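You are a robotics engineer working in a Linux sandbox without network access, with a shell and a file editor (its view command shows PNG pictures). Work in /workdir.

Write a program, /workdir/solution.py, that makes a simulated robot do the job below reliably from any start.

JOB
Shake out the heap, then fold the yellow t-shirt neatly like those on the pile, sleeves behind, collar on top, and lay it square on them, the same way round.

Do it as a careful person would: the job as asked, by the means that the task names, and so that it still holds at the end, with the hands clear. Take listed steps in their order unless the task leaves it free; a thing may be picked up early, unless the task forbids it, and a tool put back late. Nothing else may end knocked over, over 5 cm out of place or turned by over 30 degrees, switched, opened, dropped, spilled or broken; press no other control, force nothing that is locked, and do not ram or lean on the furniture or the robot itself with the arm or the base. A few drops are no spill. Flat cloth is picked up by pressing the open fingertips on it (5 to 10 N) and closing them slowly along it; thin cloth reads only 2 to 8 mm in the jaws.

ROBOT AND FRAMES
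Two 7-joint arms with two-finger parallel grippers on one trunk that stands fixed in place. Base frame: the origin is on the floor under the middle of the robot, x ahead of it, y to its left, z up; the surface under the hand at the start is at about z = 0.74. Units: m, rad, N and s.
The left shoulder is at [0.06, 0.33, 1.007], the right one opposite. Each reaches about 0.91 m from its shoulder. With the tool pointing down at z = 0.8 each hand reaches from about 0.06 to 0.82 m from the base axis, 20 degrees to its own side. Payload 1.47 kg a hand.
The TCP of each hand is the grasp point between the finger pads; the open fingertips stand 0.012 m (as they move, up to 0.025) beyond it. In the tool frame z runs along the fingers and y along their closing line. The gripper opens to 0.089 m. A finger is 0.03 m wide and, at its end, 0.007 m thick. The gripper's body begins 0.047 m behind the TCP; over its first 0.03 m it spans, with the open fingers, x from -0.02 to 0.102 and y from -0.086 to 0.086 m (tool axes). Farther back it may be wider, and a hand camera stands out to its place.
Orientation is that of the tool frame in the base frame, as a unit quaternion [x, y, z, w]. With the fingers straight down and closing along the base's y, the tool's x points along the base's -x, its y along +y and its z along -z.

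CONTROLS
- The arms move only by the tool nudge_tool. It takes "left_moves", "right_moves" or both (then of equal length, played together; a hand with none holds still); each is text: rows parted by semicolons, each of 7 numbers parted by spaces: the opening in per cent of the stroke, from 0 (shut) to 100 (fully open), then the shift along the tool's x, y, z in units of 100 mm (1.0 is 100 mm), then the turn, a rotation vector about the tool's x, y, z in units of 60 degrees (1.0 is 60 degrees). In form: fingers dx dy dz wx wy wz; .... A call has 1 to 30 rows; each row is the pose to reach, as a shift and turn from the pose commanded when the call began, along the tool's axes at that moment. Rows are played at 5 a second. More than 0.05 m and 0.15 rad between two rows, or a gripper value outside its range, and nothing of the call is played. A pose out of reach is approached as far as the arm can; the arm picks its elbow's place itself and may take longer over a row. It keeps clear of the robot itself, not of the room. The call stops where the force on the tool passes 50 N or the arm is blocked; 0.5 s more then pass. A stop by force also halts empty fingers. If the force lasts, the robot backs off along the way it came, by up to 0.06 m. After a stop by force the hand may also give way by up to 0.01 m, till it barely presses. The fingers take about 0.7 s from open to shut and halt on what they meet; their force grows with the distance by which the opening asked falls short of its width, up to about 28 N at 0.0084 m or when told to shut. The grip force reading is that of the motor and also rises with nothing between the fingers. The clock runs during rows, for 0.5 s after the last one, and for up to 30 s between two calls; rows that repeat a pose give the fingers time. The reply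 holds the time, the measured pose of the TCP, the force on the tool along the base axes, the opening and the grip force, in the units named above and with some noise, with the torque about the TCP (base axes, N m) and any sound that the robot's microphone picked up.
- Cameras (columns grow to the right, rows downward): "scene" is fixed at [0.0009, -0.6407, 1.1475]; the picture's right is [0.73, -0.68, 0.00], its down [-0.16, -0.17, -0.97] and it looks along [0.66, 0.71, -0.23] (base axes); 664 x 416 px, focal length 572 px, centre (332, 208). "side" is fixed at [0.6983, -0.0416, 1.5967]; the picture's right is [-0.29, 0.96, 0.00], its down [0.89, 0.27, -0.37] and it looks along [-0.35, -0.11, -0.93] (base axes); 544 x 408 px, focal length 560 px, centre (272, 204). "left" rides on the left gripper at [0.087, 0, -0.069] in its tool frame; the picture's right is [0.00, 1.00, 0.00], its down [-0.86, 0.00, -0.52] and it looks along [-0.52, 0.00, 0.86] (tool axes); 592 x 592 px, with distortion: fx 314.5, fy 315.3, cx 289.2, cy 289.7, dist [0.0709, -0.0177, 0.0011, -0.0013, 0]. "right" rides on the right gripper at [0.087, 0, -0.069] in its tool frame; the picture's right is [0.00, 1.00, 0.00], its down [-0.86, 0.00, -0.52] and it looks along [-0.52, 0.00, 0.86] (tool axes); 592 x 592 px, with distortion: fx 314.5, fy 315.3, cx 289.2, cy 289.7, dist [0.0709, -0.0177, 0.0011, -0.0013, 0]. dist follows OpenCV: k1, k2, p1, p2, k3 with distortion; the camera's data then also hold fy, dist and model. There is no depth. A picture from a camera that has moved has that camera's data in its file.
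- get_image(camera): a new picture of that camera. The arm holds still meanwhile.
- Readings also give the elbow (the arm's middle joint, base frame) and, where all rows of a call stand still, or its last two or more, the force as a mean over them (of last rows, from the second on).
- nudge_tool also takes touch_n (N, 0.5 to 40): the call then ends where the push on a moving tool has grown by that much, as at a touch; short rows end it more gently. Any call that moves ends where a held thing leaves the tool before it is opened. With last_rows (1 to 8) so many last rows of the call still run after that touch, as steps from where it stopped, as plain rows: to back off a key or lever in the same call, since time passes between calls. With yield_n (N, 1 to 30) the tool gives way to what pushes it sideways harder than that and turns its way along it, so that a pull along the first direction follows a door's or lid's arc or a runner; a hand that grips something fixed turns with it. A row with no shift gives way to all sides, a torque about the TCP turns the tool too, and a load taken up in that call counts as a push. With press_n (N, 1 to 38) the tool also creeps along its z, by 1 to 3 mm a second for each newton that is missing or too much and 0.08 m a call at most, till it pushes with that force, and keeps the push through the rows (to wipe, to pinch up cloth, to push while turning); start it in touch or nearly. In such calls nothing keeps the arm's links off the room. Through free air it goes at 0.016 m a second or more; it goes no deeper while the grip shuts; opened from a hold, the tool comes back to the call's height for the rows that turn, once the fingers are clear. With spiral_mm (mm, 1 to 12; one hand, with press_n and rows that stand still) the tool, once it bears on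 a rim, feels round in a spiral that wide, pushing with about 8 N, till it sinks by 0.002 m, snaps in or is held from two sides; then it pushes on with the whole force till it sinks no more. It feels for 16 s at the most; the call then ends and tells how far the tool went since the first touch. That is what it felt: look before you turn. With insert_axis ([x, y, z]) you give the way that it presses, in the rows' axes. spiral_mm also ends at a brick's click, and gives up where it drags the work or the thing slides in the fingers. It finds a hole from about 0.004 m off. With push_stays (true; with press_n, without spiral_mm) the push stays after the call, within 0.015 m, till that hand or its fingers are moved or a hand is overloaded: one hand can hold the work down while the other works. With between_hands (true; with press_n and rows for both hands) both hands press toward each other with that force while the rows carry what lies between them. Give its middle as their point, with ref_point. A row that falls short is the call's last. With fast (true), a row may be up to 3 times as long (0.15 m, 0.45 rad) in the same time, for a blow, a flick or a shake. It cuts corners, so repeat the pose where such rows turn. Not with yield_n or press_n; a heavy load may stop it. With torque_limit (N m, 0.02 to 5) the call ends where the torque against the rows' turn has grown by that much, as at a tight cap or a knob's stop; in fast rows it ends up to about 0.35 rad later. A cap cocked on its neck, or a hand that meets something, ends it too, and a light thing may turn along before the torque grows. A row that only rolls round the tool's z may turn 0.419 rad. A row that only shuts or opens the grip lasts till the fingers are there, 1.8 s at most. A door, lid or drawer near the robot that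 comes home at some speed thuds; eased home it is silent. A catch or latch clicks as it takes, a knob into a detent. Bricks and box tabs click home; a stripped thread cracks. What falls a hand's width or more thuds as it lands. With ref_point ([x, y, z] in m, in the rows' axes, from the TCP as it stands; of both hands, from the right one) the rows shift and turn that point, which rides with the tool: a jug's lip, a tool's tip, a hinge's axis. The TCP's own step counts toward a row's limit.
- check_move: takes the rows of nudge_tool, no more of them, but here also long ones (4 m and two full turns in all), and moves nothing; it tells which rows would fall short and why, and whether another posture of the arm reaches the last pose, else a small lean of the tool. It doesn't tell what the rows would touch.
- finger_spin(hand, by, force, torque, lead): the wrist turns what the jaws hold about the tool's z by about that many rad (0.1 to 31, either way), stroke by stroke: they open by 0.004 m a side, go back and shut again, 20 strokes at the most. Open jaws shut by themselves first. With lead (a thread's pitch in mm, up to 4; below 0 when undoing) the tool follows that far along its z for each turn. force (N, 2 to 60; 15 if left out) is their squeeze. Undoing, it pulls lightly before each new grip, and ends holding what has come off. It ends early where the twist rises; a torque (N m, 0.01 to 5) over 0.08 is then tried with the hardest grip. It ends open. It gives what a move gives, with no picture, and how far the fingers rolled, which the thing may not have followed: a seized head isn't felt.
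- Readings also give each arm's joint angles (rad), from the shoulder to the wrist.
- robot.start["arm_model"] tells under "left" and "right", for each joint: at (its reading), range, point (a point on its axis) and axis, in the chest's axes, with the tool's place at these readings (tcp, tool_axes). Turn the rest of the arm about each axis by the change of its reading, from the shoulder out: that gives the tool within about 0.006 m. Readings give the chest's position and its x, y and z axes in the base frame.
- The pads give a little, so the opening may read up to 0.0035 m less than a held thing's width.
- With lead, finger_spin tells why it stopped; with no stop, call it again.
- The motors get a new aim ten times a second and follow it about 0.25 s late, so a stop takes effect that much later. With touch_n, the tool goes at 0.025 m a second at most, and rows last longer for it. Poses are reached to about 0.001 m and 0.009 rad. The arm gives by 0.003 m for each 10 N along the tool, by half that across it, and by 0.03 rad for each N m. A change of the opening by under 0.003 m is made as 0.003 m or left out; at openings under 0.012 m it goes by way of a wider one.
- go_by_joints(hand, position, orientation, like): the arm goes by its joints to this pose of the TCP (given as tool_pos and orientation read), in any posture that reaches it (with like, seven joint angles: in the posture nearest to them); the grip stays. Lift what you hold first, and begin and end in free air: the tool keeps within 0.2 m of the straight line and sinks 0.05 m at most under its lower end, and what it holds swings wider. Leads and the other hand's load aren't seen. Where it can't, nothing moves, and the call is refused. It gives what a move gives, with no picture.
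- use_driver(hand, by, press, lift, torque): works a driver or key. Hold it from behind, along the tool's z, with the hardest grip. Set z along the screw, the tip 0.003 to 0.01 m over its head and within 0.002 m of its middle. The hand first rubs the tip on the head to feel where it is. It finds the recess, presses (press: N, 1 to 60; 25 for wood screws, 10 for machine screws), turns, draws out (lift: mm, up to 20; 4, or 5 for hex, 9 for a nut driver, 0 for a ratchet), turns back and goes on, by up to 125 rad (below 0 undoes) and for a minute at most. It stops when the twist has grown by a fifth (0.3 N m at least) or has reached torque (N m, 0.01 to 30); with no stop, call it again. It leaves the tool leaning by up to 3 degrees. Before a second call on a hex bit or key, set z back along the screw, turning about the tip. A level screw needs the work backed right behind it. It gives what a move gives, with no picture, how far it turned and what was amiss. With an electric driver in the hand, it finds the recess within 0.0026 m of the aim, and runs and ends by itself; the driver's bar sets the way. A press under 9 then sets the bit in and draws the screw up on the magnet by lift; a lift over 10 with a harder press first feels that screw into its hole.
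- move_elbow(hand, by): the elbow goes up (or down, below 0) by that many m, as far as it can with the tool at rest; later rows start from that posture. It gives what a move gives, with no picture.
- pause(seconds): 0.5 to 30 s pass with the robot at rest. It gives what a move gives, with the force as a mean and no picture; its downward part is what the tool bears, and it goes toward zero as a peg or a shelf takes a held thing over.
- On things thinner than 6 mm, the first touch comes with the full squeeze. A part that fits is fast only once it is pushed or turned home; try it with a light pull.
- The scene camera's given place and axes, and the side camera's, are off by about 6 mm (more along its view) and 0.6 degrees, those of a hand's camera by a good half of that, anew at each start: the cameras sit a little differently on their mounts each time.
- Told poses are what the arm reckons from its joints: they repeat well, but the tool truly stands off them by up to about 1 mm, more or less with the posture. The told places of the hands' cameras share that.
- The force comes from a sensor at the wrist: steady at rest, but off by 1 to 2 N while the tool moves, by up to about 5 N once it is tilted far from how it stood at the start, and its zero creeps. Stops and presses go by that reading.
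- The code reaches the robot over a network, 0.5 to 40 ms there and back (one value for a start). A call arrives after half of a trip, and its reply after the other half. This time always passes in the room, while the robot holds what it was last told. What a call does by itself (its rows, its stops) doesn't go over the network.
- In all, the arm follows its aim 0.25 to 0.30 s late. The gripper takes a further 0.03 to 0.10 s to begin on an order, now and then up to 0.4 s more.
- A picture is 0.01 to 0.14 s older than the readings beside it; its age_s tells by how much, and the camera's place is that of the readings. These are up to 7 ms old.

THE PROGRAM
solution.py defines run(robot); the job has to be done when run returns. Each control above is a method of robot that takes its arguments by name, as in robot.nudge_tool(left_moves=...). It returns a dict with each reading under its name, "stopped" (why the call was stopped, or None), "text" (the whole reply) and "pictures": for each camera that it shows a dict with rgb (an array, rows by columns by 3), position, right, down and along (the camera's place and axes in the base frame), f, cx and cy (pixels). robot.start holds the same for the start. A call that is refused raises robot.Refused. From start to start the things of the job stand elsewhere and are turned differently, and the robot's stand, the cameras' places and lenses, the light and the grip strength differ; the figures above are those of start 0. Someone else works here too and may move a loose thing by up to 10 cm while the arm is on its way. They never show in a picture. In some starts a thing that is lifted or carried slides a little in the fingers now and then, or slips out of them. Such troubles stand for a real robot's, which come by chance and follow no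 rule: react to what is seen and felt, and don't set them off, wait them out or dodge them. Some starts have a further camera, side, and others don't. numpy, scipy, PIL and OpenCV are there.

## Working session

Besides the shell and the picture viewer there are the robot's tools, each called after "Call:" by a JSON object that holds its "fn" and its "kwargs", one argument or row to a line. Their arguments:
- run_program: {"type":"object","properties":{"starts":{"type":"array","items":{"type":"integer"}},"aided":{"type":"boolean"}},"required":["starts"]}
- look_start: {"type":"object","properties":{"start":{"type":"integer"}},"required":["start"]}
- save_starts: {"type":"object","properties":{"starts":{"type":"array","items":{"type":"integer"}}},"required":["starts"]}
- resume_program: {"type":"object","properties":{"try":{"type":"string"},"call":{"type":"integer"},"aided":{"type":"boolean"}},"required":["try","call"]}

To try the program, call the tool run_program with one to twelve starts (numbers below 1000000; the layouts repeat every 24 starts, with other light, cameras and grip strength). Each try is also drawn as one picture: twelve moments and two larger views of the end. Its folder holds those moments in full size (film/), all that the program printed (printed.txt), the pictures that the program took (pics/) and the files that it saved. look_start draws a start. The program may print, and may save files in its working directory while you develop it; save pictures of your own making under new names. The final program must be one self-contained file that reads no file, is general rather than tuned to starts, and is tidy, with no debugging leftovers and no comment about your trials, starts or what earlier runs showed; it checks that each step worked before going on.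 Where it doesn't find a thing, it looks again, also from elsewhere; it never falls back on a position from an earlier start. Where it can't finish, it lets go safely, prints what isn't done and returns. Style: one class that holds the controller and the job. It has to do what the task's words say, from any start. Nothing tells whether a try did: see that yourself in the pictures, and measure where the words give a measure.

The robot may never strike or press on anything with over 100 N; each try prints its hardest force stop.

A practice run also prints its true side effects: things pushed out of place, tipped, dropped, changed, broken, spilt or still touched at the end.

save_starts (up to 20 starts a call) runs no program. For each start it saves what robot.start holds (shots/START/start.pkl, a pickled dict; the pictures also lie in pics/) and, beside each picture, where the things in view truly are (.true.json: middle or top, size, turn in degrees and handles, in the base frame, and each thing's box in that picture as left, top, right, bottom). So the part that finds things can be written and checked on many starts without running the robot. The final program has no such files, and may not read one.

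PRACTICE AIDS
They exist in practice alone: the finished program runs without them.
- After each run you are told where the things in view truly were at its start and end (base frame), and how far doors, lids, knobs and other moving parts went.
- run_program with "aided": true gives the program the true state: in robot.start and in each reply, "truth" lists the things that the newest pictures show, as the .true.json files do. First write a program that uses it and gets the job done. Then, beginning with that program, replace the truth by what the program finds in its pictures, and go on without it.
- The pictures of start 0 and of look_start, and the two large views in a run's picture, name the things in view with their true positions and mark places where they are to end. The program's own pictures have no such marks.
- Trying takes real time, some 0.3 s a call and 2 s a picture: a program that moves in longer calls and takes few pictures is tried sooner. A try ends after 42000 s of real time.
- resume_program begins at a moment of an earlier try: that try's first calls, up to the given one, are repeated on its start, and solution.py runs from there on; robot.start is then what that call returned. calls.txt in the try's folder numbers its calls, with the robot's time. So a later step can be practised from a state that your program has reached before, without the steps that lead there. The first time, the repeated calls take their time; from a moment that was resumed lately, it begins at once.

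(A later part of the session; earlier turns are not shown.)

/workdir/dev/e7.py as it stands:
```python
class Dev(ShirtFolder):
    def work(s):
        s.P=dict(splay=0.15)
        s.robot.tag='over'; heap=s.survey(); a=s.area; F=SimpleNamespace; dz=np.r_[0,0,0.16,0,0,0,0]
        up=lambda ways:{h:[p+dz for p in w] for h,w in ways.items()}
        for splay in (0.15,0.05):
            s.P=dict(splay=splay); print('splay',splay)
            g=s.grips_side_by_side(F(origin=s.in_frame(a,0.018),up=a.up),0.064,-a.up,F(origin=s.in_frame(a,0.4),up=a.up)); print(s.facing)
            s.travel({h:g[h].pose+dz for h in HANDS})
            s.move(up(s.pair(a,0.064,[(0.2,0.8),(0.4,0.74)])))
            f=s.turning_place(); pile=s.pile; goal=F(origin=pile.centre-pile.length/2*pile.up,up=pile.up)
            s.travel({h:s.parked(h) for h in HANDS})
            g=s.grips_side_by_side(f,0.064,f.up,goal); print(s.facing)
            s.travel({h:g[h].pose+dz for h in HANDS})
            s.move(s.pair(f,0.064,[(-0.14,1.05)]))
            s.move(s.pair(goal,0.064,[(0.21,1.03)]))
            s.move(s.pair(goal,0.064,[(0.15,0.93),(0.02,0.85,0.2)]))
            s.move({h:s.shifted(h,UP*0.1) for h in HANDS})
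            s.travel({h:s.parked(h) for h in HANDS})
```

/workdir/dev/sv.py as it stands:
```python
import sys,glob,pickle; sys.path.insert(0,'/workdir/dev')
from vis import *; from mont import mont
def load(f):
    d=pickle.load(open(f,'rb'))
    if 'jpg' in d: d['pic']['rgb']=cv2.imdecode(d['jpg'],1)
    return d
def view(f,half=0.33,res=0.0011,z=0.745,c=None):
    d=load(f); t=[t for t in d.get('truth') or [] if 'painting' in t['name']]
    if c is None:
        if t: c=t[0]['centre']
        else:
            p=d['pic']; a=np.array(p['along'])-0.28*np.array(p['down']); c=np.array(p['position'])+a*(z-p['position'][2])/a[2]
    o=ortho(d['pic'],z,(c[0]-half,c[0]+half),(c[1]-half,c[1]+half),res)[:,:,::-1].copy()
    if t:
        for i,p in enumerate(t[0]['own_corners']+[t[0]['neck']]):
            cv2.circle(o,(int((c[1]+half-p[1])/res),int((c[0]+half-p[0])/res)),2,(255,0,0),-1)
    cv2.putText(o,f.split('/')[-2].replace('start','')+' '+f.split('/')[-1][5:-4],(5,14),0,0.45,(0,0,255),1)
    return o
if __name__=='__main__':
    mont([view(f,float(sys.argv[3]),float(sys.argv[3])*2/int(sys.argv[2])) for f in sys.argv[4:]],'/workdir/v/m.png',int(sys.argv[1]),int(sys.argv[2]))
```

```bash
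cd /workdir; cat src/job.py; cat src/tail.py; cat dev/build.sh; cat dev/e11.py
```

```text
    # ---- looking ----

    def picture(self, hand):
        """A picture from a hand's camera, with the camera's known error taken out."""
        picture = self.robot.get_image(camera=hand)['pictures'][hand]
        error = self.camera_error[hand] * np.exp(1j * self.aim[hand][3])
        return {**picture, 'position': np.array(picture['position']) - [error.real, error.imag, 0.0]}

    def view_from(self, hand, place, height, lean, z, yaw=0.0):
        other = HANDS[hand == 'left']
        self.travel({other: self.parked(other), hand: self.viewpoint(hand, place, height, lean, yaw)}, 2)
        return self.plan(self.picture(hand), z)

    def calibrate(self, hand, place, height, z):
        """Find a camera's error: it turns with the hand, while flat cloth seen from one place stays where it is."""
        views, turns = [], []
        for roll in (-1.2, 1.2):
            views.append(self.view_from(hand, place, height, 0.25, z, self.bearing(self.outward(hand, place)) + SIDE[hand] * roll))
            turns.append(np.exp(1j * self.aim[hand][3]))
        self.camera_error[hand] += complex(*self.offset(*views, place)) / (turns[1] - turns[0])

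    def parked(self, hand):
        """A pose out of the way of the other hand and its camera."""
        y = SIDE[hand] * max(0.36, SIDE[hand] * self.area.origin[1] + 0.55)
        return self.pose(hand, (0.36, np.clip(y, -0.7, 0.85)), 1.08, SIDE[hand] * 0.4, opening=100.0)

    def travel(self, goals, dwell=0):
        """Rise clear of the things on the table, then go to these poses, the hands in their order."""
        low = {hand: self.shifted(hand, UP * (HOVER - self.aim[hand][2])) for hand in goals if self.aim[hand][2] < HOVER - 0.03}
        if low:
            self.move(low, QUICK)
        for hand, goal in goals.items():
            if np.linalg.norm((goal - self.aim[hand])[:4]) > 0.05:
                self.swing(hand, goal)
        return self.move(goals, QUICK, dwell)

    def survey(self):
        self.travel({hand: self.viewpoint(hand, (0.53, SIDE[hand] * 0.24), 1.33, 0.47) for hand in HANDS}, 3)
        pictures = {hand: self.picture(hand) for hand in HANDS}
        self.left_edge = self.table_edge(self.plan(pictures['left'], TABLE), np.array([0.6, 0.1]), np.array([0, 1.0]))[1]
        self.near_edge = self.table_edge(self.plan(pictures['right'], TABLE), np.array([0.45, -0.24]), np.array([-1.0, 0]))[0]
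        piles = [(abs(pile.centre[1] - picture['position'][1]), pile) for picture in pictures.values()
                 for pile in self.find_pile(self.plan(picture, self.pile_top))]
        self.pile = min(piles, key=lambda item: item[0])[1]
        self.area = self.choose_area()
        masks = [self.find_shirt(self.plan(picture, TABLE + 0.005))[0] for picture in pictures.values()]
        masks = [mask for mask in masks if mask is not None]
        return self.places(max(masks, key=np.sum)).mean(0) if masks else self.in_frame(self.area, 0.25)

    def choose_area(self):
        """Where the shirt is best spread: on the table, clear of the pile and in reach of both hands."""
        along = np.array([0.0, 0.0, 0.27, 0.27, 0.33, 0.33, 0.42, 0.42, 0.15, 0.15])
        side = np.array([0.19, -0.19, 0.22, -0.22, 0.255, -0.255, 0.14, -0.14, 0.17, -0.17])
        best, area = np.inf, None
        for x, y, angle in itertools.product(np.arange(0.03, 0.13, 0.02), np.arange(0.14, 0.42, 0.01), np.arange(-0.4, 0.41, 0.05)):
            frame = SimpleNamespace(origin=np.array([self.near_edge + x, self.left_edge - y]), up=self.heading(angle))
            rim = self.in_frame(frame, along, side)
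            room = np.r_[rim[:, 0] - self.near_edge - 0.025, self.left_edge - rim[:, 1], self.pile_distance(rim) - 0.01]
            far = max(np.linalg.norm(self.in_frame(frame, 0.45, SIDE[hand] * 0.15) - SHOULDER[hand][:2]) for hand in HANDS)
            cost = (10 * np.maximum(-room, 0).sum() + 0.6 * np.maximum(0.02 - room, 0).sum() + 0.12 * abs(angle)
                    + 0.3 * max(far - 0.72, 0) + 4 * max(far - 0.87, 0) + 0.5 * max(0.33 - frame.origin[0], 0))
            if cost < best:
                best, area = cost, frame
        return area

    def look(self, place=None, height=1.3, lean=0.52):
        """Look down with the left hand's camera until all of the shirt is in sight; the shirt as a mask."""
        place = self.in_frame(self.area, 0.1) if place is None else place
        for attempt in range(4):
            self.view = self.view_from('left', place, height, lean, TABLE + 0.005)
            mask, whole = self.find_shirt(self.view)
            if whole:
                return mask
            place = self.survey() if mask is None else self.places(mask).mean(0)
            height, lean = min(height + 0.05 * attempt, 1.36), 0.28
        raise RuntimeError('the shirt is not in sight')

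    def look_at_pile(self):
        """Measure the pile's place anew, from straight above."""
        for attempt in range(4):
            piles = self.find_pile(self.view_from('right', self.pile.centre, 1.2 + 0.04 * attempt, 0.25, self.pile_top))
            if piles:
                pile = min(piles, key=lambda pile: np.linalg.norm(pile.centre - self.pile.centre))
                moved = np.linalg.norm(pile.centre - self.pile.centre)
                self.pile.centre, self.pile.up, self.pile.mark = pile.centre, pile.up, pile.mark
                if moved < 0.04:
                    return
        raise RuntimeError('the pile is not in sight')

    # ---- handling cloth ----

    def grip(self, hand, spot, out, camera=None, anchor=1.0, splay=(0.0, 0.0), roll_limit=2.1, opening=50.0, tilt=0.0):
        """The pose that sets a hand on the cloth for a pinch, and what that pose costs.

        The jaws close along the way out over the cloth's edge and meet at the spot; with an anchor of 1 the inner
        finger stays where it is. Where the arm must lean to get there, it leans about the closing line, which is
        turned as far as that takes.
        """
        outward = self.outward(hand, spot)
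        camera = outward if camera is None else camera
        for turn, extra in sorted(itertools.product(np.linspace(-1.5, 1.5, 21), np.arange(0, 0.75, 0.03)),
                                  key=lambda pair: abs(pair[0]) + 2 * pair[1]):
            line = self.heading(self.bearing(out) + turn)
            normal = self.across(line)
            rolls = [self.wrap(self.bearing(sign * normal) - self.bearing(outward)) for sign in (1, -1)]
            yaw = max((self.bearing(outward) + roll for roll in rolls if abs(roll) < roll_limit),
                      key=lambda yaw: self.heading(yaw) @ camera)
            lean = np.clip(normal @ splay + extra * np.sign(normal @ outward), -0.75, 0.75)
            pose = self.pose(hand, spot + anchor * line * (opening - 6) * STROKE / 2, TABLE + 0.015 * np.sin(abs(lean)),
                             yaw, lean * normal - tilt * line, opening)
            best = SimpleNamespace(pose=pose, spot=spot, line=line, anchor=anchor, cost=abs(turn) + 2 * extra)
            if self.stretch(hand, pose) <= ARM - 0.004:
                return best
        best.cost = 9.0
        return best

    def grips_side_by_side(self, frame, spots, goal, opening, tilt=0.0):
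        """Pinches for both hands close together, to be carried to the goal; at most one camera faces the other hand."""
        def roll(hand):
            return max(abs(self.bearing(end.up) + SIDE[hand] * np.pi / 2
                           - self.bearing(self.outward(hand, self.in_frame(end, *spots[hand])))) for end in (frame, goal))
        inward = max(HANDS, key=roll) if max(map(roll, HANDS)) > 2.2 else None
        self.splay = {hand: 0.1 + 0.2 * (hand == inward) for hand in HANDS}
        grips = {}
        for hand in HANDS:
            aside = SIDE[hand] * self.across(frame.up)
            grips[hand] = self.grip(hand, self.in_frame(frame, *spots[hand]), frame.up, -aside if hand == inward else aside,
                                    splay=-self.splay[hand] * aside, roll_limit=2.8, opening=opening, tilt=tilt)
        self.facing = {hand: SIDE[hand] * np.pi / 2 * (-1 if hand == inward else 1) for hand in HANDS}
        return grips

    def clearance(self, grip):
        """How far the fingers of a pinch stay from the pile."""
        reach = grip.pose[6] * STROKE / 2 + 0.018
        rim = [grip.pose[:2] + a * reach * grip.line + b * 0.016 * self.across(grip.line)
               for a in (-1, -0.5, 0, 0.5, 1) for b in (-1, 1)]
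        return self.pile_distance(rim).min()

    def holds(self, hand):
        return 0.0012 < self.reading[hand + '_finger_gap'] < 0.016

    def press(self, hands, force):
        """Lower the fingertips until they bear on what is under them."""
        for _ in range(5):
            self.play({hand: [self.aim[hand]] * 4 for hand in hands}, press_n=force)
            if all(self.reading[hand + '_force'][2] > 0.65 * force for hand in hands):
                return True
        return False

    def pinch(self, grips, thickness=0.0):
        """Press the open fingertips on the cloth and close them slowly along it; False, with open jaws, at a miss."""
        def raised(height):
            return {hand: grip.pose + np.r_[-0.012 * grip.pose[4:6], height, 0, 0, 0, 0] for hand, grip in grips.items()}
        idle = {hand: self.parked(hand) for hand in HANDS if hand not in grips}
        if not (self.travel({**idle, **raised(HOVER - TABLE)}) and self.move(raised(0.01 + thickness))):
            return False
        self.press(list(grips), 7)
        count = int(max(grip.pose[6] for grip in grips.values()) / 5)
        rows = {hand: [self.shifted(hand, np.r_[-grip.anchor * (grip.pose[6] - max(opening, 6)) * STROKE / 2 * grip.line, 0.0], opening)
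                       for opening in [*np.linspace(grip.pose[6], 14, count)[1:], 0.0]] for hand, grip in grips.items()}
        if self.play(rows, press_n=7) and all(self.holds(hand) for hand in grips):
            return True
        self.let_go(list(grips))
        return False

    def carry(self, ways, speed=0.22, dwell=0):
        """Move with the cloth, which has to stay in the jaws."""
        self.move(ways, speed, dwell)
        if not all(self.holds(hand) for hand in ways):
            raise RuntimeError('the shirt slipped out of the fingers')

    def let_go(self, hands, away=(0.0, 0.0), opening=32.0):
        self.move({hand: [self.shifted(hand, opening=opening), self.shifted(hand, np.r_[away, 0.004], opening),
                          self.shifted(hand, np.r_[away, 0.05], opening)] for hand in hands}, 0.15)

    def holding(self, hand, frame, along, side, z):
        """The pose of one of two hands that hold the cloth square to a frame."""
        return self.pose(hand, self.in_frame(frame, along, side), z, self.bearing(frame.up) + self.facing[hand],
                         -SIDE[hand] * self.splay[hand] * self.across(frame.up))

    def pair(self, frame, half, points):
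        """Waypoints for both hands, side by side along a frame, from places and heights."""
        return {hand: [self.holding(hand, frame, along, SIDE[hand] * half, z) for along, z in points] for hand in HANDS}

    def hold_square_to(self, up):
        """Note how the hands stand to the cloth that they hold far apart."""
        self.facing = {hand: self.aim[hand][3] - self.bearing(up) for hand in HANDS}
        self.splay = dict.fromkeys(HANDS, 0.0)

    def shake(self, half, along, z):
        self.carry(self.pair(self.area, half, [(along, z - 0.07), (along, z), (along, z - 0.07), (along, z)]), 0.65, 2)

    # ---- the job ----

    def corner_grip(self, hand, corner, line):
        options = []
        for inset, aside, turn in itertools.product((0.02, 0.03, 0.04), (0, -0.5, 0.5), (0, 0.4, -0.4, 0.8, -0.8, 1.2, -1.2, 1.57)):
            spot = corner.place - inset * self.heading(self.bearing(corner.out) + aside)
            grip = self.grip(hand, spot, self.heading(self.bearing(line) + turn), corner.out, anchor=0.0)
            grip.cost += 40 * (inset - 0.02) + 0.5 * abs(aside) + 0.4 * abs(turn) + 300 * max(0.008 - self.clearance(grip), 0)
            options.append(grip)
            if grip.cost < 0.01:
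                break
        return min(options, key=lambda grip: grip.cost)

    def shake_by_corners(self, mask):
        pair = max(itertools.combinations(self.corners(mask), 2),
                   key=lambda two: np.linalg.norm(two[0].place - two[1].place) + 0.02 * (two[0].turn + two[1].turn))
        left, right = sorted(pair, key=lambda corner: -corner.place[1])
        ahead = -self.across(self.unit(left.place - right.place))
        if not self.pinch({'left': self.corner_grip('left', left, ahead), 'right': self.corner_grip('right', right, ahead)}):
            return False
        area = self.area
        self.hold_square_to(ahead)
        self.carry({hand: [self.shifted(hand, UP * 0.1)] + way for hand, way in self.pair(area, 0.2, [(0.12, 1.15)]).items()})
        self.move(self.pair(area, 0.28, [(0.12, 1.15)]), 0.025, touch_n=2.5)
        half = np.linalg.norm(self.aim['left'][:2] - self.aim['right'][:2]) / 2 - 0.008
        self.shake(half, 0.12, 1.15)
        self.carry(self.pair(area, half, [(0.0, 1.1), (0.0, 1.04), (0.14, 0.89), (0.26, 0.8), (0.34, 0.765)]))
        self.let_go(HANDS)
        return True

    def shake_by_hem(self, mask, hem):
        grips = {}
        for hand in HANDS:
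            along, side = self.farthest(mask, hem, [-1, SIDE[hand]])
            grips[hand] = self.grip(hand, self.in_frame(hem, along + 0.022, side - SIDE[hand] * 0.018), -hem.up,
                                    SIDE[hand] * self.across(hem.up))
        if not self.pinch(grips):
            return False
        area = self.area
        half = np.linalg.norm(self.aim['left'][:2] - self.aim['right'][:2]) / 2
        self.hold_square_to(hem.up)
        self.carry(self.pair(area, half, [(0.1, 0.9), (0.25, 1.26)]))
        self.shake(half, 0.25, 1.26)
        first, way, speed = self.P['lay']
        self.carry(self.pair(area, half, [first]))
        self.carry(self.pair(area, half, way + [(0.12, 0.81), (0.05, 0.765), (0.024, 0.752)]), speed)
        self.let_go(HANDS, -0.01 * area.up)
        return True

    def smooth_shoulders(self, shirt):
        """Draw the sleeves apart under the fingertips, so that the shoulders lie without a pleat."""
        spots = {}
        for hand in HANDS:
            base = self.in_frame(shirt, 0.31, SIDE[hand] * 0.155)
            spots[hand] = np.array([0.31 + self.extent(self.mask, base, shirt.up, [-0.01, 0.0, 0.01]) - 0.028, SIDE[hand] * 0.16])

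        def poses(pull, z):
            return {hand: self.pose(hand, self.in_frame(shirt, along - 0.2 * pull, side + SIDE[hand] * pull), z,
                                    self.bearing(self.outward(hand, self.in_frame(shirt, along, side))), opening=16.0)
                    for hand, (along, side) in spots.items()}
        self.travel(poses(0.0, HOVER))
        self.move(poses(0.0, TABLE + 0.012))
        self.press(HANDS, 4)
        pull = self.P['pull']
        self.move({hand: self.shifted(hand, np.r_[pull * (SIDE[hand] * self.across(shirt.up) - 0.2 * shirt.up), 0.0]) for hand in HANDS},
                  0.03, press_n=4)
        self.move({hand: [self.shifted(hand, UP * 0.006), self.shifted(hand, UP * 0.05)] for hand in HANDS}, 0.1)

    def lift_shoulders(self, shirt):
        grips = {}
        for hand in HANDS:
            base = self.in_frame(shirt, 0.31, SIDE[hand] * 0.14)
            spot = base + (self.extent(self.mask, base, shirt.up, [-0.01, 0.0, 0.01]) - 0.03) * shirt.up
            grips[hand] = self.grip(hand, spot, self.heading(self.bearing(shirt.up) + SIDE[hand] * 0.3))
        if max(grip.cost for grip in grips.values()) > 2.5 or not self.pinch(grips):
            return False
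        left = self.across(shirt.up)
        pull = self.P['pull']
        self.move({hand: [self.shifted(hand, np.r_[along * shirt.up + SIDE[hand] * out * left, z]) for along, out, z in
                          ((-0.008, 0.003, 0.04), (-0.03, pull, 0.1), (-0.008, pull, 0.04), (0.0, pull / 2, 0.008))] for hand in HANDS}, 0.12)
        self.let_go(HANDS, 0.018 * shirt.up)
        return True

    def fold_over(self, spot, target):
        """With the hand that is better placed, pinch the cloth's edge at a spot and lay it over to the target."""
        out = self.unit(spot - target)
        grips = {hand: self.grip(hand, spot, out) for hand in HANDS}

        def awkward(hand):
            distances = [np.linalg.norm(place - SHOULDER[hand][:2]) for place in (spot, target)]
            return grips[hand].cost + max(distances) + 8 * max(0.31 - distances[0], 0)
        hand = min(HANDS, key=awkward)
        if self.pinch({hand: grips[hand]}):
            start = self.aim[hand]
            span = np.linalg.norm(target - spot)
            self.move({hand: [self.pose(hand, start[:2] + share * (target - start[:2]), TABLE + 0.014 + rise * span, lean=start[4:6])
                              for share, rise in ARC]}, 0.16)
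            self.let_go([hand], -0.008 * out)

    def fold_side(self, shirt, side, along, line, flat):
        """Fold one side of the shirt over a line along it, by the edge that lay at this place when it was flat.

        Earlier folds swing the cloth round the neck; the edge is taken where it is now and laid as from where it was.
        """
        aside = side * self.across(shirt.up)
        rays = [-0.008, 0.0, 0.008]
        edge = self.in_frame(shirt, along) + self.extent(flat, self.in_frame(shirt, along), aside, rays) * aside
        sleeve = along > shirt.length / 2
        pivot = self.in_frame(shirt, 0.86 * shirt.length if sleeve else along, side * 0.06)
        for attempt in range(4):
            if self.extent(self.mask, self.in_frame(shirt, along), aside, rays) < line + 0.03:
                return
            swing = self.shoulder_angle(self.mask, shirt, pivot, side) - self.shoulder_angle(flat, shirt, pivot, side)
            way = self.heading(self.bearing(edge - pivot) + side * np.clip(swing, 0, 0.35) * sleeve * self.P['swing'])
            reach = self.extent(self.mask, pivot, way, rays) - 0.023 - 0.005 * attempt
            was = self.to_frame(shirt, pivot + reach * self.unit(edge - pivot))
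            self.fold_over(pivot + reach * way, self.in_frame(shirt, was[0], 2 * side * line - was[1]))
            self.mask = self.look()
        raise RuntimeError('a side would not fold')

    def shoulder_angle(self, mask, shirt, pivot, side):
        """The angle from the way to the collar, at which a circle round the pivot meets the shoulder."""
        angles = np.arange(0.6, 2.4, 0.01)
        circle = pivot + 0.115 * self.heading(self.bearing(shirt.up) + side * angles).T
        return angles[np.argmax(self.sample(mask, circle))]

    def fold_sides(self, shirt):
        half, flat = self.pile.width / 2 - 0.003, self.mask
        for along in (0.024, self.P['sleeve'] * shirt.length):
            for side in (-1, 1):
                self.robot.tag = ('hem%d' if along < 0.1 else 'side%d') % side
                self.fold_side(shirt, side, along, half, flat)

    def shoulders(self, frame, inset):
        """For each hand, the place in the frame that lies this far in from the edge beside the collar."""
        middle = self.in_frame(frame, frame.length / 2)
        return {hand: np.array([frame.length / 2 - inset + self.extent(self.mask, middle, frame.up, SIDE[hand] * (
            SPAN + np.linspace(-0.01, 0.01, 7))), SIDE[hand] * SPAN]) for hand in HANDS}

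    def fold_half(self, strip):
        """With both hands, lay the shoulders onto the hem."""
        spots = self.shoulders(strip, self.P['catch'])
        print('spots', spots)
        if not self.pinch(self.grips_side_by_side(strip, spots, strip, 55.0, self.P['tilt']), 0.006):
            return False
        span = 2 * np.mean([spot[0] for spot in spots.values()]) - strip.length + self.P['over']
        ways = {}
        for hand, (start, side) in spots.items():
            end = strip.length - self.P['over'] - start
            ways[hand] = [self.holding(hand, strip, start + share * (end - start), side, TABLE + 0.02 + self.P['rise'] * rise * span)
                          for share, rise in ARC]
        self.move(ways, 0.16)
        self.let_go(HANDS, -self.P['sweep'] * strip.up)
        return True

    def turning_place(self):
        """Where the packet's middle is to lie once it is turned: clear of the pile and in reach of both hands."""
        best, place = np.inf, None
        for along, side, turn in itertools.product(np.arange(0.08, 0.31, 0.02), np.arange(-0.2, 0.17, 0.02), np.arange(-0.4, 0.41, 0.1)):
            frame = SimpleNamespace(origin=self.in_frame(self.area, along, side), up=self.heading(self.bearing(self.area.up) + turn))
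            room = np.array([frame.origin[0] - self.near_edge, self.left_edge - frame.origin[1], self.pile_distance(frame.origin)]) - 0.17
            distances = np.array([np.linalg.norm(self.in_frame(frame, 0.06, SIDE[hand] * SPAN) - SHOULDER[hand][:2]) for hand in HANDS])
            cost = (10 * np.maximum(-room, 0).sum() + 2 * np.maximum(np.abs(distances - 0.53) - 0.16, 0).sum() + 0.3 * abs(side)
                    + 0.3 * abs(along - 0.15) + 0.03 * abs(self.wrap(self.bearing(frame.up) - self.bearing(self.pile.up))) + 0.06 * abs(turn))
            if cost < best:
                best, place = cost, frame
        return place

    def drag(self, start, end, turn, line, level=TABLE):
        """Shift and turn cloth under the open fingertips of one hand, which are set on it along a line."""
        hand = min(HANDS, key=lambda hand: max(abs(np.linalg.norm(place - SHOULDER[hand][:2]) - 0.5) for place in (start, end)))
        middle = np.mean([self.bearing(self.outward(hand, place)) for place in (start, end)])
        yaw = min((self.bearing(line) + quarter * np.pi / 2 for quarter in (-3, -1, 1, 3)), key=lambda yaw: abs(yaw + turn / 2 - middle))
        yaw = np.clip(yaw + turn / 2 - middle, abs(turn) / 2 - ROLL + 0.2, ROLL - 0.2 - abs(turn) / 2) + middle - turn / 2
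        other = HANDS[hand == 'left']
        self.travel({other: self.parked(other), hand: self.pose(hand, start, level + 0.13, yaw, opening=100.0)})
        self.move({hand: self.pose(hand, start, level + 0.02)}, 0.12)
        self.press([hand], 8)
        self.move({hand: self.pose(hand, end, self.aim[hand][2], yaw + turn)}, 0.05, press_n=8)
        self.move({hand: self.shifted(hand, UP * 0.06)}, 0.12)

    def spin(self, packet, goal):
        """Turn the packet on the table until it lies like the pile; the way that its collar should then point."""
        turn = self.wrap(self.bearing(goal.up) - self.bearing(packet.up))
        self.drag(self.in_frame(packet, packet.length / 2), goal.origin, 1.05 * turn, self.across(packet.up))

    def bring_in_reach(self, strip):
        """Where a shoulder of the strip is too far for its hand, slide the strip nearer."""
        def too_far(frame):
            return max(np.linalg.norm(self.in_frame(frame, along, SIDE[hand] * SPAN) - SHOULDER[hand][:2]) - 0.79
                       for hand in HANDS for along in (-0.19, 0.19))
        now = SimpleNamespace(origin=self.in_frame(strip, strip.length / 2), up=strip.up)
        if too_far(now) < self.P['far']:
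            return False
        best, goal = np.inf, None
        for x, y, turn in itertools.product(np.arange(-0.1, 0.03, 0.01), np.arange(-0.2, 0.05, 0.01), np.arange(-0.4, 0.21, 0.1)):
            frame = SimpleNamespace(origin=now.origin + [x, y], up=self.heading(self.bearing(now.up) + turn))
            rim = self.in_frame(frame, *np.meshgrid(np.linspace(-0.23, 0.23, 9), (-0.1, 0.1))).reshape(-1, 2)
            room = np.r_[rim[:, 0].min() - self.near_edge - 0.02, self.pile_distance(rim).min() - 0.03, frame.origin[0] - 0.5]
            cost = 10 * np.maximum(-room, 0).sum() + 3 * max(too_far(frame), 0) + np.hypot(x, y) + 0.12 * abs(turn)
            if cost < best:
                best, goal = cost, frame
        print('drag', now, goal, too_far(now), too_far(goal))
        self.drag(now.origin, goal.origin, self.bearing(goal.up) - self.bearing(now.up), now.up)
        return SimpleNamespace(origin=self.in_frame(goal, -strip.length / 2), up=goal.up)

    def stack(self, packet):
        """Pinch up all layers of the packet at its shoulders and lay it on the pile, the fold first."""
        pile, top, opening = self.pile, self.pile_top, self.P['opening']
        spots = self.shoulders(packet, self.P['inset'] + opening * STROKE)
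        drop = min(spot[0] for spot in spots.values())
        spots = {hand: np.array([drop, spot[1]]) for hand, spot in spots.items()}
        goal = SimpleNamespace(origin=pile.centre + (self.P['ahead'] - packet.length / 2) * pile.up, up=pile.up)
        print('spots', spots, packet.length)
        if not self.pinch(self.grips_side_by_side(packet, spots, goal, opening), 0.012):
            return False
        self.carry(self.pair(packet, SPAN, [(drop - 0.008, 0.79), (drop - 0.04, 0.86), (drop - 0.07, top + drop + 0.06)]), 0.15)
        self.carry(self.pair(goal, SPAN, [(0.0, top + drop + 0.05)]), 0.2, 2)
        self.hook()
        way = [(0.0, 0.98), (0.3, 0.88), (0.6, 0.68), (0.85, 0.42), (1.0, self.P['low'] / drop)]
        self.carry(self.pair(goal, SPAN, [(along * drop, top + height * drop) for along, height in way]), 0.1)
        self.hook()
        ahead = (opening - 6) * STROKE / 2 * pile.up
        self.move({hand: [self.shifted(hand, np.r_[share * ahead, 0.0], 6 + share * (opening - 6)) for share in np.linspace(0.2, 1, 5)]
                   + [self.shifted(hand, np.r_[ahead, 0.06], opening)] for hand in HANDS}, 0.12)
        return True


def run(robot):
    ShirtFolder(robot).work()
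#!/bin/bash
cd /workdir
parts="src/head.py src/motion.py src/see.py src/job.py"
if [ -z "$1" ]; then cat $parts src/tail.py > solution.py; else cat $parts dev/devbase.py dev/$1.py > solution.py
[ -f dev/keys.txt ] || (cd dev; python3 -c "from lay import L; print({n:d['key'] for n,d in L.items()})" > keys.txt)
python3 - <<'F'
s=open('solution.py').read().replace('@KEYS@',open('dev/keys.txt').read().strip()); open('solution.py','w').write(s)
F
fi
python3 -m py_compile solution.py
KEYS=@KEYS@
ORDER=[0,1,2,3,5,8,10,12,13,14,19,20]
class Dev(ShirtFolder):
    def hook(s):
        s.robot.tag='hang'; s.robot.get_image(camera='scene')
    def work(s):
        s.robot.tag='over'; heap=s.survey(); print(s.near_edge,s.left_edge,s.pile,s.area)
        n=min(KEYS,key=lambda n:np.linalg.norm(np.array(KEYS[n])-s.pile.centre)); i=ORDER.index(n) if n in ORDER else n%12
        LAY=[((0.46,1.22),[(0.46,1.16),(0.29,0.97)],0.45),((0.5,1.21),[(0.42,1.14),(0.28,0.98)],0.45),((0.51,1.2),[(0.42,1.14),(0.28,0.98)],0.2)]
        s.P=dict(lay=LAY[i%3],sleeve=0.72,swing=0.9,catch=[0.032,0.037][i%2],tilt=0.04,over=0.037,sweep=[0.02,0.032][i//2%2],rise=0.9,opening=[70.,80.][(i+i//2)%2],inset=[0.01,0.018][(i//4+i)%2],low=[0.022,0.014][i//2%2],far=0.05,ahead=0.024,pull=[0.012,0.02][i//2%2])
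        print('layout',n,i,s.P)
        s.robot.tag='calr'; s.calibrate('right',s.pile.centre,1.2,s.pile_top); s.look_at_pile(); print(s.camera_error,s.pile)
        for attempt in range(3):
            s.robot.tag='heap'; m=s.look(heap-[0.02,0],1.2,0.3)
            if s.shake_by_corners(m): break
        s.robot.tag='cal'; s.calibrate('left',s.in_frame(s.area,0.2),1.3,TABLE+0.005); print(s.camera_error)
        for attempt in range(4):
            s.robot.tag='lay1'; m=s.look(); hem=s.find_hem(m)
            if hem is None: s.shake_by_corners(m); continue
            hem=s.square_up(m,hem,0.03,0.14); print(hem)
            if s.shake_by_hem(m,hem): break
        s.robot.tag='lay2'; s.mask=m=s.look(); shirt=s.square_up(m,s.find_hem(m),0.05,0.22); print(shirt)
        s.P['lay']=LAY[(i+1)%3]
        if s.shake_by_hem(m,shirt):
            s.robot.tag='lay3'; s.mask=m=s.look(); shirt=s.square_up(m,s.find_hem(m),0.05,0.22); print(shirt)
        if i%2==0 or not s.lift_shoulders(shirt): print('smooth'); s.smooth_shoulders(shirt)
        s.robot.tag='lay4'; s.mask=m=s.look(); shirt=s.square_up(m,s.find_hem(m),0.05,0.22); print(shirt)
        s.fold_sides(shirt)
        strip=s.square_up(s.mask,shirt,0.03,0.37)
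        moved=s.bring_in_reach(strip)
        if moved:
            s.robot.tag='moved'; s.mask=s.look(s.in_frame(moved,0.15)); strip=moved
        for attempt in range(3):
            strip=s.square_up(s.mask,strip,0.06,0.34); print(strip)
            if s.fold_half(strip): break
            s.mask=s.look()
        else: return
        s.robot.tag='half'; s.mask=m=s.look(s.in_frame(strip,0.08),1.22,0.3); packet=s.find_packet(m,-strip.up); print(packet)
        s.goal=goal=s.turning_place(); print('goal',goal)
        for attempt in range(4):
            if packet.up@goal.up<0.88: s.spin(packet,goal)
            else:
                s.robot.tag='pile'; s.look_at_pile(); print(s.pile)
                if s.stack(packet): break
            s.robot.tag='turned'; s.mask=m=s.look(goal.origin+[0.02,0],1.22,0.3); packet=s.find_packet(m,goal.up); print(packet)
        s.robot.tag='end'; s.view_from('right',s.pile.centre,1.2,0.25,0.8); s.robot.get_image(camera='scene')
```

```bash
cd /workdir; ls runs | tail -30; cat dev/devbase.py; cat dev/z2.py; cat dev/st2.py; ls runs/017_72* ; sed -n 1,200p runs/017_*72*/calls.txt | cut -c1-140 | tail -60
```

```text
015_start34
015_start36
015_start37
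015_start38
015_start43
015_start44
016_start48
016_start49
016_start50
016_start51
016_start53
016_start56
016_start58
016_start60
016_start61
016_start62
016_start67
016_start68
017_start72
017_start73
017_start74
017_start75
017_start77
017_start80
017_start82
017_start84
017_start85
017_start86
017_start91
017_start92

import pickle, time, sys, traceback
LOG=open('log.txt','a')
def print(*a,**k):
    LOG.write('  print: '+' '.join(map(str,a))+'\n'); LOG.flush()
def f3(v): return '['+' '.join('%.3f'%x for x in np.ravel(v))+']'
class Spy:
    def __init__(s,robot):
        s.r=robot; s.start=robot.start; s.Refused=robot.Refused; s.n=0; s.t=robot.start.get('t',0); s.t0=time.time(); s.last=robot.start; s.truth=robot.start.get('truth'); s.tag=''
    def log(s,*a): LOG.write('[%d %.1f|%.0f] '%(s.n,s.t,time.time()-s.t0)+' '.join(map(str,a))+'\n'); LOG.flush()
    def note(s,name,r,kw):
        s.n+=1; s.t=r.get('t',s.t); s.last=r
        hs=[h for h in HANDS if kw.get(h+'_moves') or kw.get('hand')==h] or HANDS
        s.log('  .',name[:5],len((kw.get('left_moves') or kw.get('right_moves') or '').split(';')),{k:v for k,v in kw.items() if 'moves' not in k} or '',
              *['%s%s F%s g%.4f/%.0f q(%s)'%(h[0].upper(),f3(r[h+'_tool_pos']),r[h+'_force'],r[h+'_finger_gap'],r[h+'_grip_force'],' '.join('%.1f'%x for x in r[h+'_joint angles'])) for h in hs])
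        for l in r['text'].split('\n'):
            if not l.startswith(('left_','right_','t:','chest','left joints','right joints')): s.log('  >>',l[:230])
        return r
    def nudge_tool(s,**kw): return s.note('nudge',s.r.nudge_tool(**kw),kw)
    def pause(s,**kw): return s.note('pause',s.r.pause(**kw),kw)
    def __getattr__(s,name):
        def call(**kw):
            try: r=getattr(s.r,name)(**kw)
            except s.Refused as e: s.n+=1; s.log('  >> refused',name,kw.get('hand'),str(e)[:200]); raise
            return s.note(name,r,{k:(f3(v) if isinstance(v,list) else v) for k,v in kw.items() if k not in('orientation','position')})
        return call
    def get_image(s,camera):
        r=s.r.get_image(camera=camera); s.n+=1; s.truth=r.get('truth')
        t=[q for q in s.truth or [] if 'painting' in q['name']]
        s.log('  pic',camera,s.tag,*([f3(t[0]['own_corners']),f3(t[0]['neck']),t[0]['lies_open'],t[0]['top_z'],f3(np.array(t[0]['corners'])[:,:2])] if t else []),*([f3([*q['centre'],q['yaw']]) for q in s.truth or [] if 'folded' in q['name']] if s.tag in('pile','end','slid') else []))
        p={k:v for k,v in r['pictures'][camera].items() if k!='rgb'}
        pickle.dump({'pic':p,'cam':camera,'tag':s.tag,'n':s.n,'jpg':cv2.imencode('.png',r['pictures'][camera]['rgb'])[1],'state':{k:v for k,v in s.last.items() if k not in('pictures','arm_model')},'truth':s.truth},open('shot_%03d_%s_%s.pkl'%(s.n,camera,s.tag),'wb'))
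        return r
def run(robot):
    spy=Spy(robot)
    try: Dev(spy).work()
    except Exception as e:
        traceback.print_exc(file=LOG); sys.stdout.write('ERR '+repr(e)[:200]+'\n')
    spy.log('end'); LOG.flush()
# end states, turned so that the pile's collar is up, with the pile's true outline
import sys,glob,re; sys.path.insert(0,'/workdir/dev')
from sv import *
run=sys.argv[1]; px=int(sys.argv[2]); cols=int(sys.argv[3]); tag=sys.argv[4]; ims=[]
ns=sys.argv[5:] or sorted((re.findall(r'\d+$',d)[0] for d in glob.glob(f'/workdir/runs/{run}_*')),key=int)
for n in ns:
    fs=sorted(glob.glob(f'/workdir/runs/{run}_start{n}/shot*right_{tag}.pkl'))
    if not fs: continue
    q=load(fs[-1]); pl=max((t for t in q['truth'] if 'folded' in t['name']),key=lambda t:t['centre'][2]); c=pl['centre']; a=pl['yaw']+90
    R=0.22; res=0.3/px; o=ortho(q['pic'],0.795,(c[0]-R,c[0]+R),(c[1]-R,c[1]+R),res)[:,:,::-1].copy(); m=o.shape[0]/2
    M=cv2.getRotationMatrix2D((m,m),-a,1); M[:,2]+=px/2-m; o=cv2.warpAffine(o,M,(px,px),flags=cv2.INTER_CUBIC)
    g=cv2.cvtColor(o,cv2.COLOR_BGR2LAB); g[...,0]=cv2.createCLAHE(1.5,(3,3)).apply(g[...,0]); o=cv2.cvtColor(g,cv2.COLOR_LAB2BGR)
    w,h=0.0945/res,0.1145/res; cv2.rectangle(o,(int(px/2-w),int(px/2-h)),(int(px/2+w),int(px/2+h)),(0,0,255),1)
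    t=[t for t in q['truth'] if 'painting' in t['name']][0]; u=np.array([np.cos(np.radians(a)),np.sin(np.radians(a))])
    for p in t['own_corners']+[t['neck']]:
        d=np.array(p[:2])-c[:2]; cv2.circle(o,(int(px/2-(d@[-u[1],u[0]])/res),int(px/2-d@u/res)),2,(255,0,0),-1)
    cv2.putText(o,'%s top %.3f neckz %.3f'%(n,t['top_z'],t['neck'][2]),(5,14),0,0.5,(0,0,255),1); ims.append(o)
    if n==ns[0]: print(t,pl)
mont(ims,'/workdir/v/m.png',cols,px)
# usage: st2.py run px half tags(comma; last shot of each, or tag#k) starts...  -> one row per start
import sys,glob,re; sys.path.insert(0,'/workdir/dev')
from sv import *
run,px,half,tags=sys.argv[1],int(sys.argv[2]),float(sys.argv[3]),sys.argv[4].split(',')
cols=int(sys.argv[5])
ds=[f'/workdir/runs/{run}_start{n}' for n in sys.argv[6:]] or sorted(glob.glob(f'/workdir/runs/{run}_*'),key=lambda d:int(re.findall(r'\d+$',d)[0]))
ims=[]
for d in ds:
    for t in tags:
        t,_,k=t.partition('#'); fs=[f for f in sorted(glob.glob(d+'/shot*_%s.pkl'%t)) if 'scene' not in f and '_side_' not in f]
        if len(fs)<=int(k or 0): ims.append(np.zeros((px,px,3),np.uint8)); continue
        f=fs[int(k or -1)]; q=load(f); c=None
        tr=[t for t in q.get('truth') or [] if 'painting' in t['name']]
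        if tr: P=np.array(tr[0]['own_corners']+[tr[0]['neck']]); c=(P.min(0)+P.max(0))/2 if half>0.22 else tr[0]['centre']
        elif q.get('focus') is not None: c=q['focus']
        ims.append(view(f,half,2*half/px,0.795 if t=='end' else 0.745,c))
mont(ims,'/workdir/v/m.png',cols,px)
135 238.6 s nudge_tool
136 240.5 s nudge_tool
137 241.8 s nudge_tool
138 244.3 s nudge_tool
139 247.7 s nudge_tool
140 249.3 s nudge_tool
141 250.9 s nudge_tool
142 253.7 s go_by_joints
143 254.8 s nudge_tool
144 254.8 s get_image
145 257.4 s go_by_joints
146 261.6 s go_by_joints
147 262.9 s nudge_tool
148 264.9 s nudge_tool
149 266.2 s nudge_tool
150 267.5 s nudge_tool
151 270.3 s nudge_tool
152 275.8 s nudge_tool
153 278.3 s nudge_tool
154 279.0 s nudge_tool
155 282.4 s go_by_joints
156 284.4 s go_by_joints
157 286.1 s nudge_tool
158 286.1 s get_image
159 290.6 s go_by_joints
160 291.4 s nudge_tool
161 293.1 s nudge_tool
162 294.4 s nudge_tool
163 295.8 s nudge_tool
164 297.1 s nudge_tool
165 301.8 s nudge_tool
166 303.2 s nudge_tool
167 304.2 s nudge_tool
168 304.9 s nudge_tool
169 306.3 s go_by_joints
170 307.5 s nudge_tool
171 307.5 s get_image
172 310.0 s go_by_joints
173 311.3 s go_by_joints
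174 312.4 s nudge_tool
175 312.4 s get_image
176 315.8 s go_by_joints
177 318.1 s go_by_joints
178 319.3 s nudge_tool
179 320.4 s nudge_tool
180 321.8 s nudge_tool
181 323.1 s nudge_tool
182 325.0 s nudge_tool
183 328.8 s nudge_tool
184 331.5 s nudge_tool
185 335.4 s nudge_tool
186 335.4 s get_image
187 339.0 s nudge_tool
188 339.0 s get_image
189 341.2 s nudge_tool
190 344.5 s go_by_joints
191 347.4 s go_by_joints
192 348.5 s nudge_tool
193 348.5 s get_image
194 348.6 s get_imagels: cannot access 'runs/017_72*': No such file or directory
```

View /workdir/v/m.png

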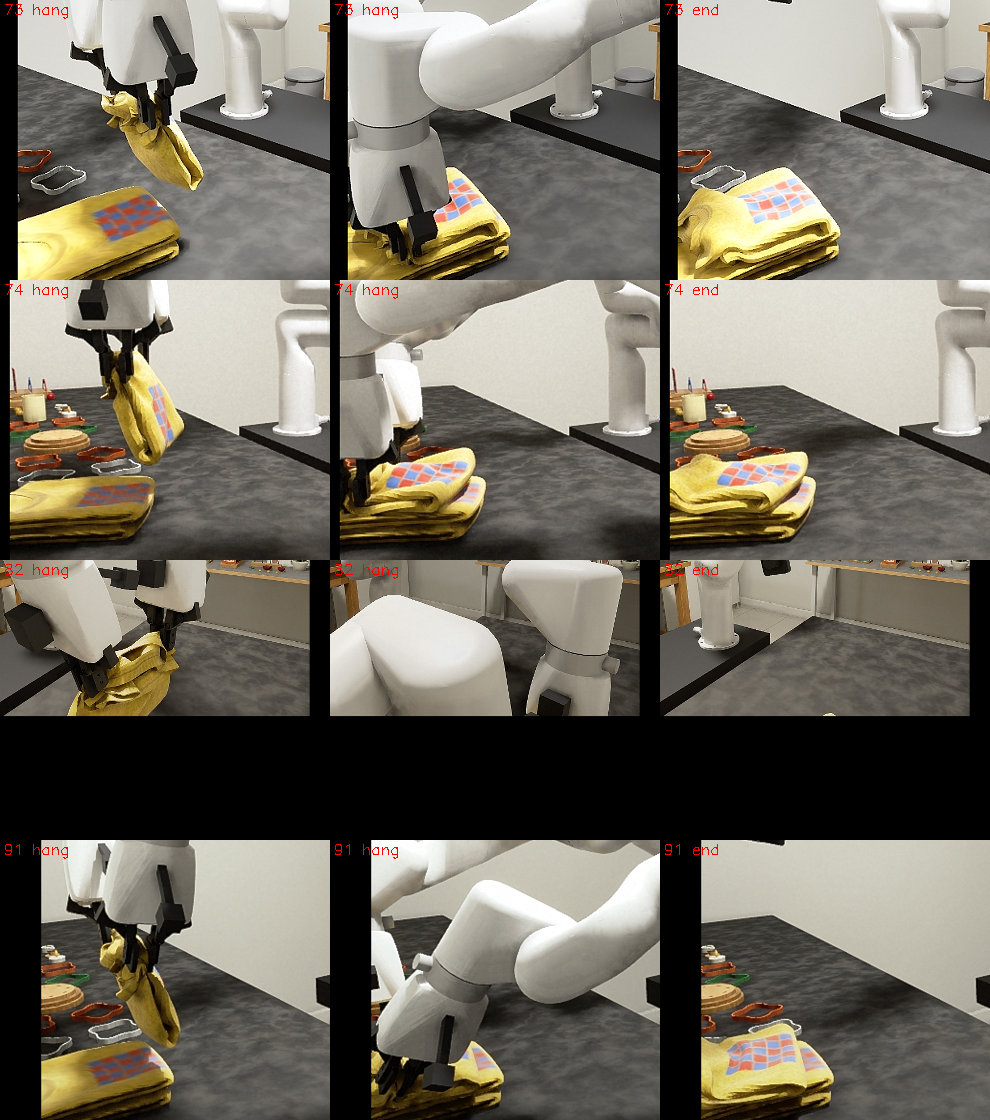

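```bash
cd /workdir/dev; python3 st2.py 017 300 0.19 'side1,half,turned,end' 4 72 73 74 77; cp ../v/m.png ../v/a.png;  python3 st2.py 017 300 0.19 'side1,half,turned,end' 4 82 84 85 91; cp ../v/m.png ../v/b.png; grep -l "side" e*.py; for f in e5.py e6.py e7.py e8.py; do echo $f; grep -n "def " $f; done; ls
```

```text
e1.py
e10.py
e11.py
e2.py
e3.py
e5.py
e6.py
e7.py
e8.py
e9.py
e5.py
4:    def hook(s,hand):
6:    def work(s):
e6.py
4:    def hook(s):
6:    def work(s):
e7.py
2:    def work(s):
e8.py
2:    def work(s):
5:        def up(g,h=0.16): return {k:v.pose+np.r_[0,0,h,0,0,0,0] for k,v in g.items()}
6:        def look(): s.travel({'right':s.parked('right'),'left':s.viewpoint('left',s.in_frame(a,0.1),1.3,0.52)},2)
base.py
build.sh
devbase.py
e1.py
e10.py
e11.py
e2.py
e3.py
e4.py
e5.py
e6.py
e7.py
e8.py
e9.py
fake.py
hang.py
job_flip.py
job_old.py
keys.txt
kin.py
lay.py
mock.py
mont.py
o1.py
p1.py
p2.py
p3.py
pl.py
pt.py
q1.py
q2.py
q3.py
q4.py
see_flip.py
st.py
st2.py
sv.py
t1.py
t2.py
t3.py
vis.py
z1.py
z2.py
```

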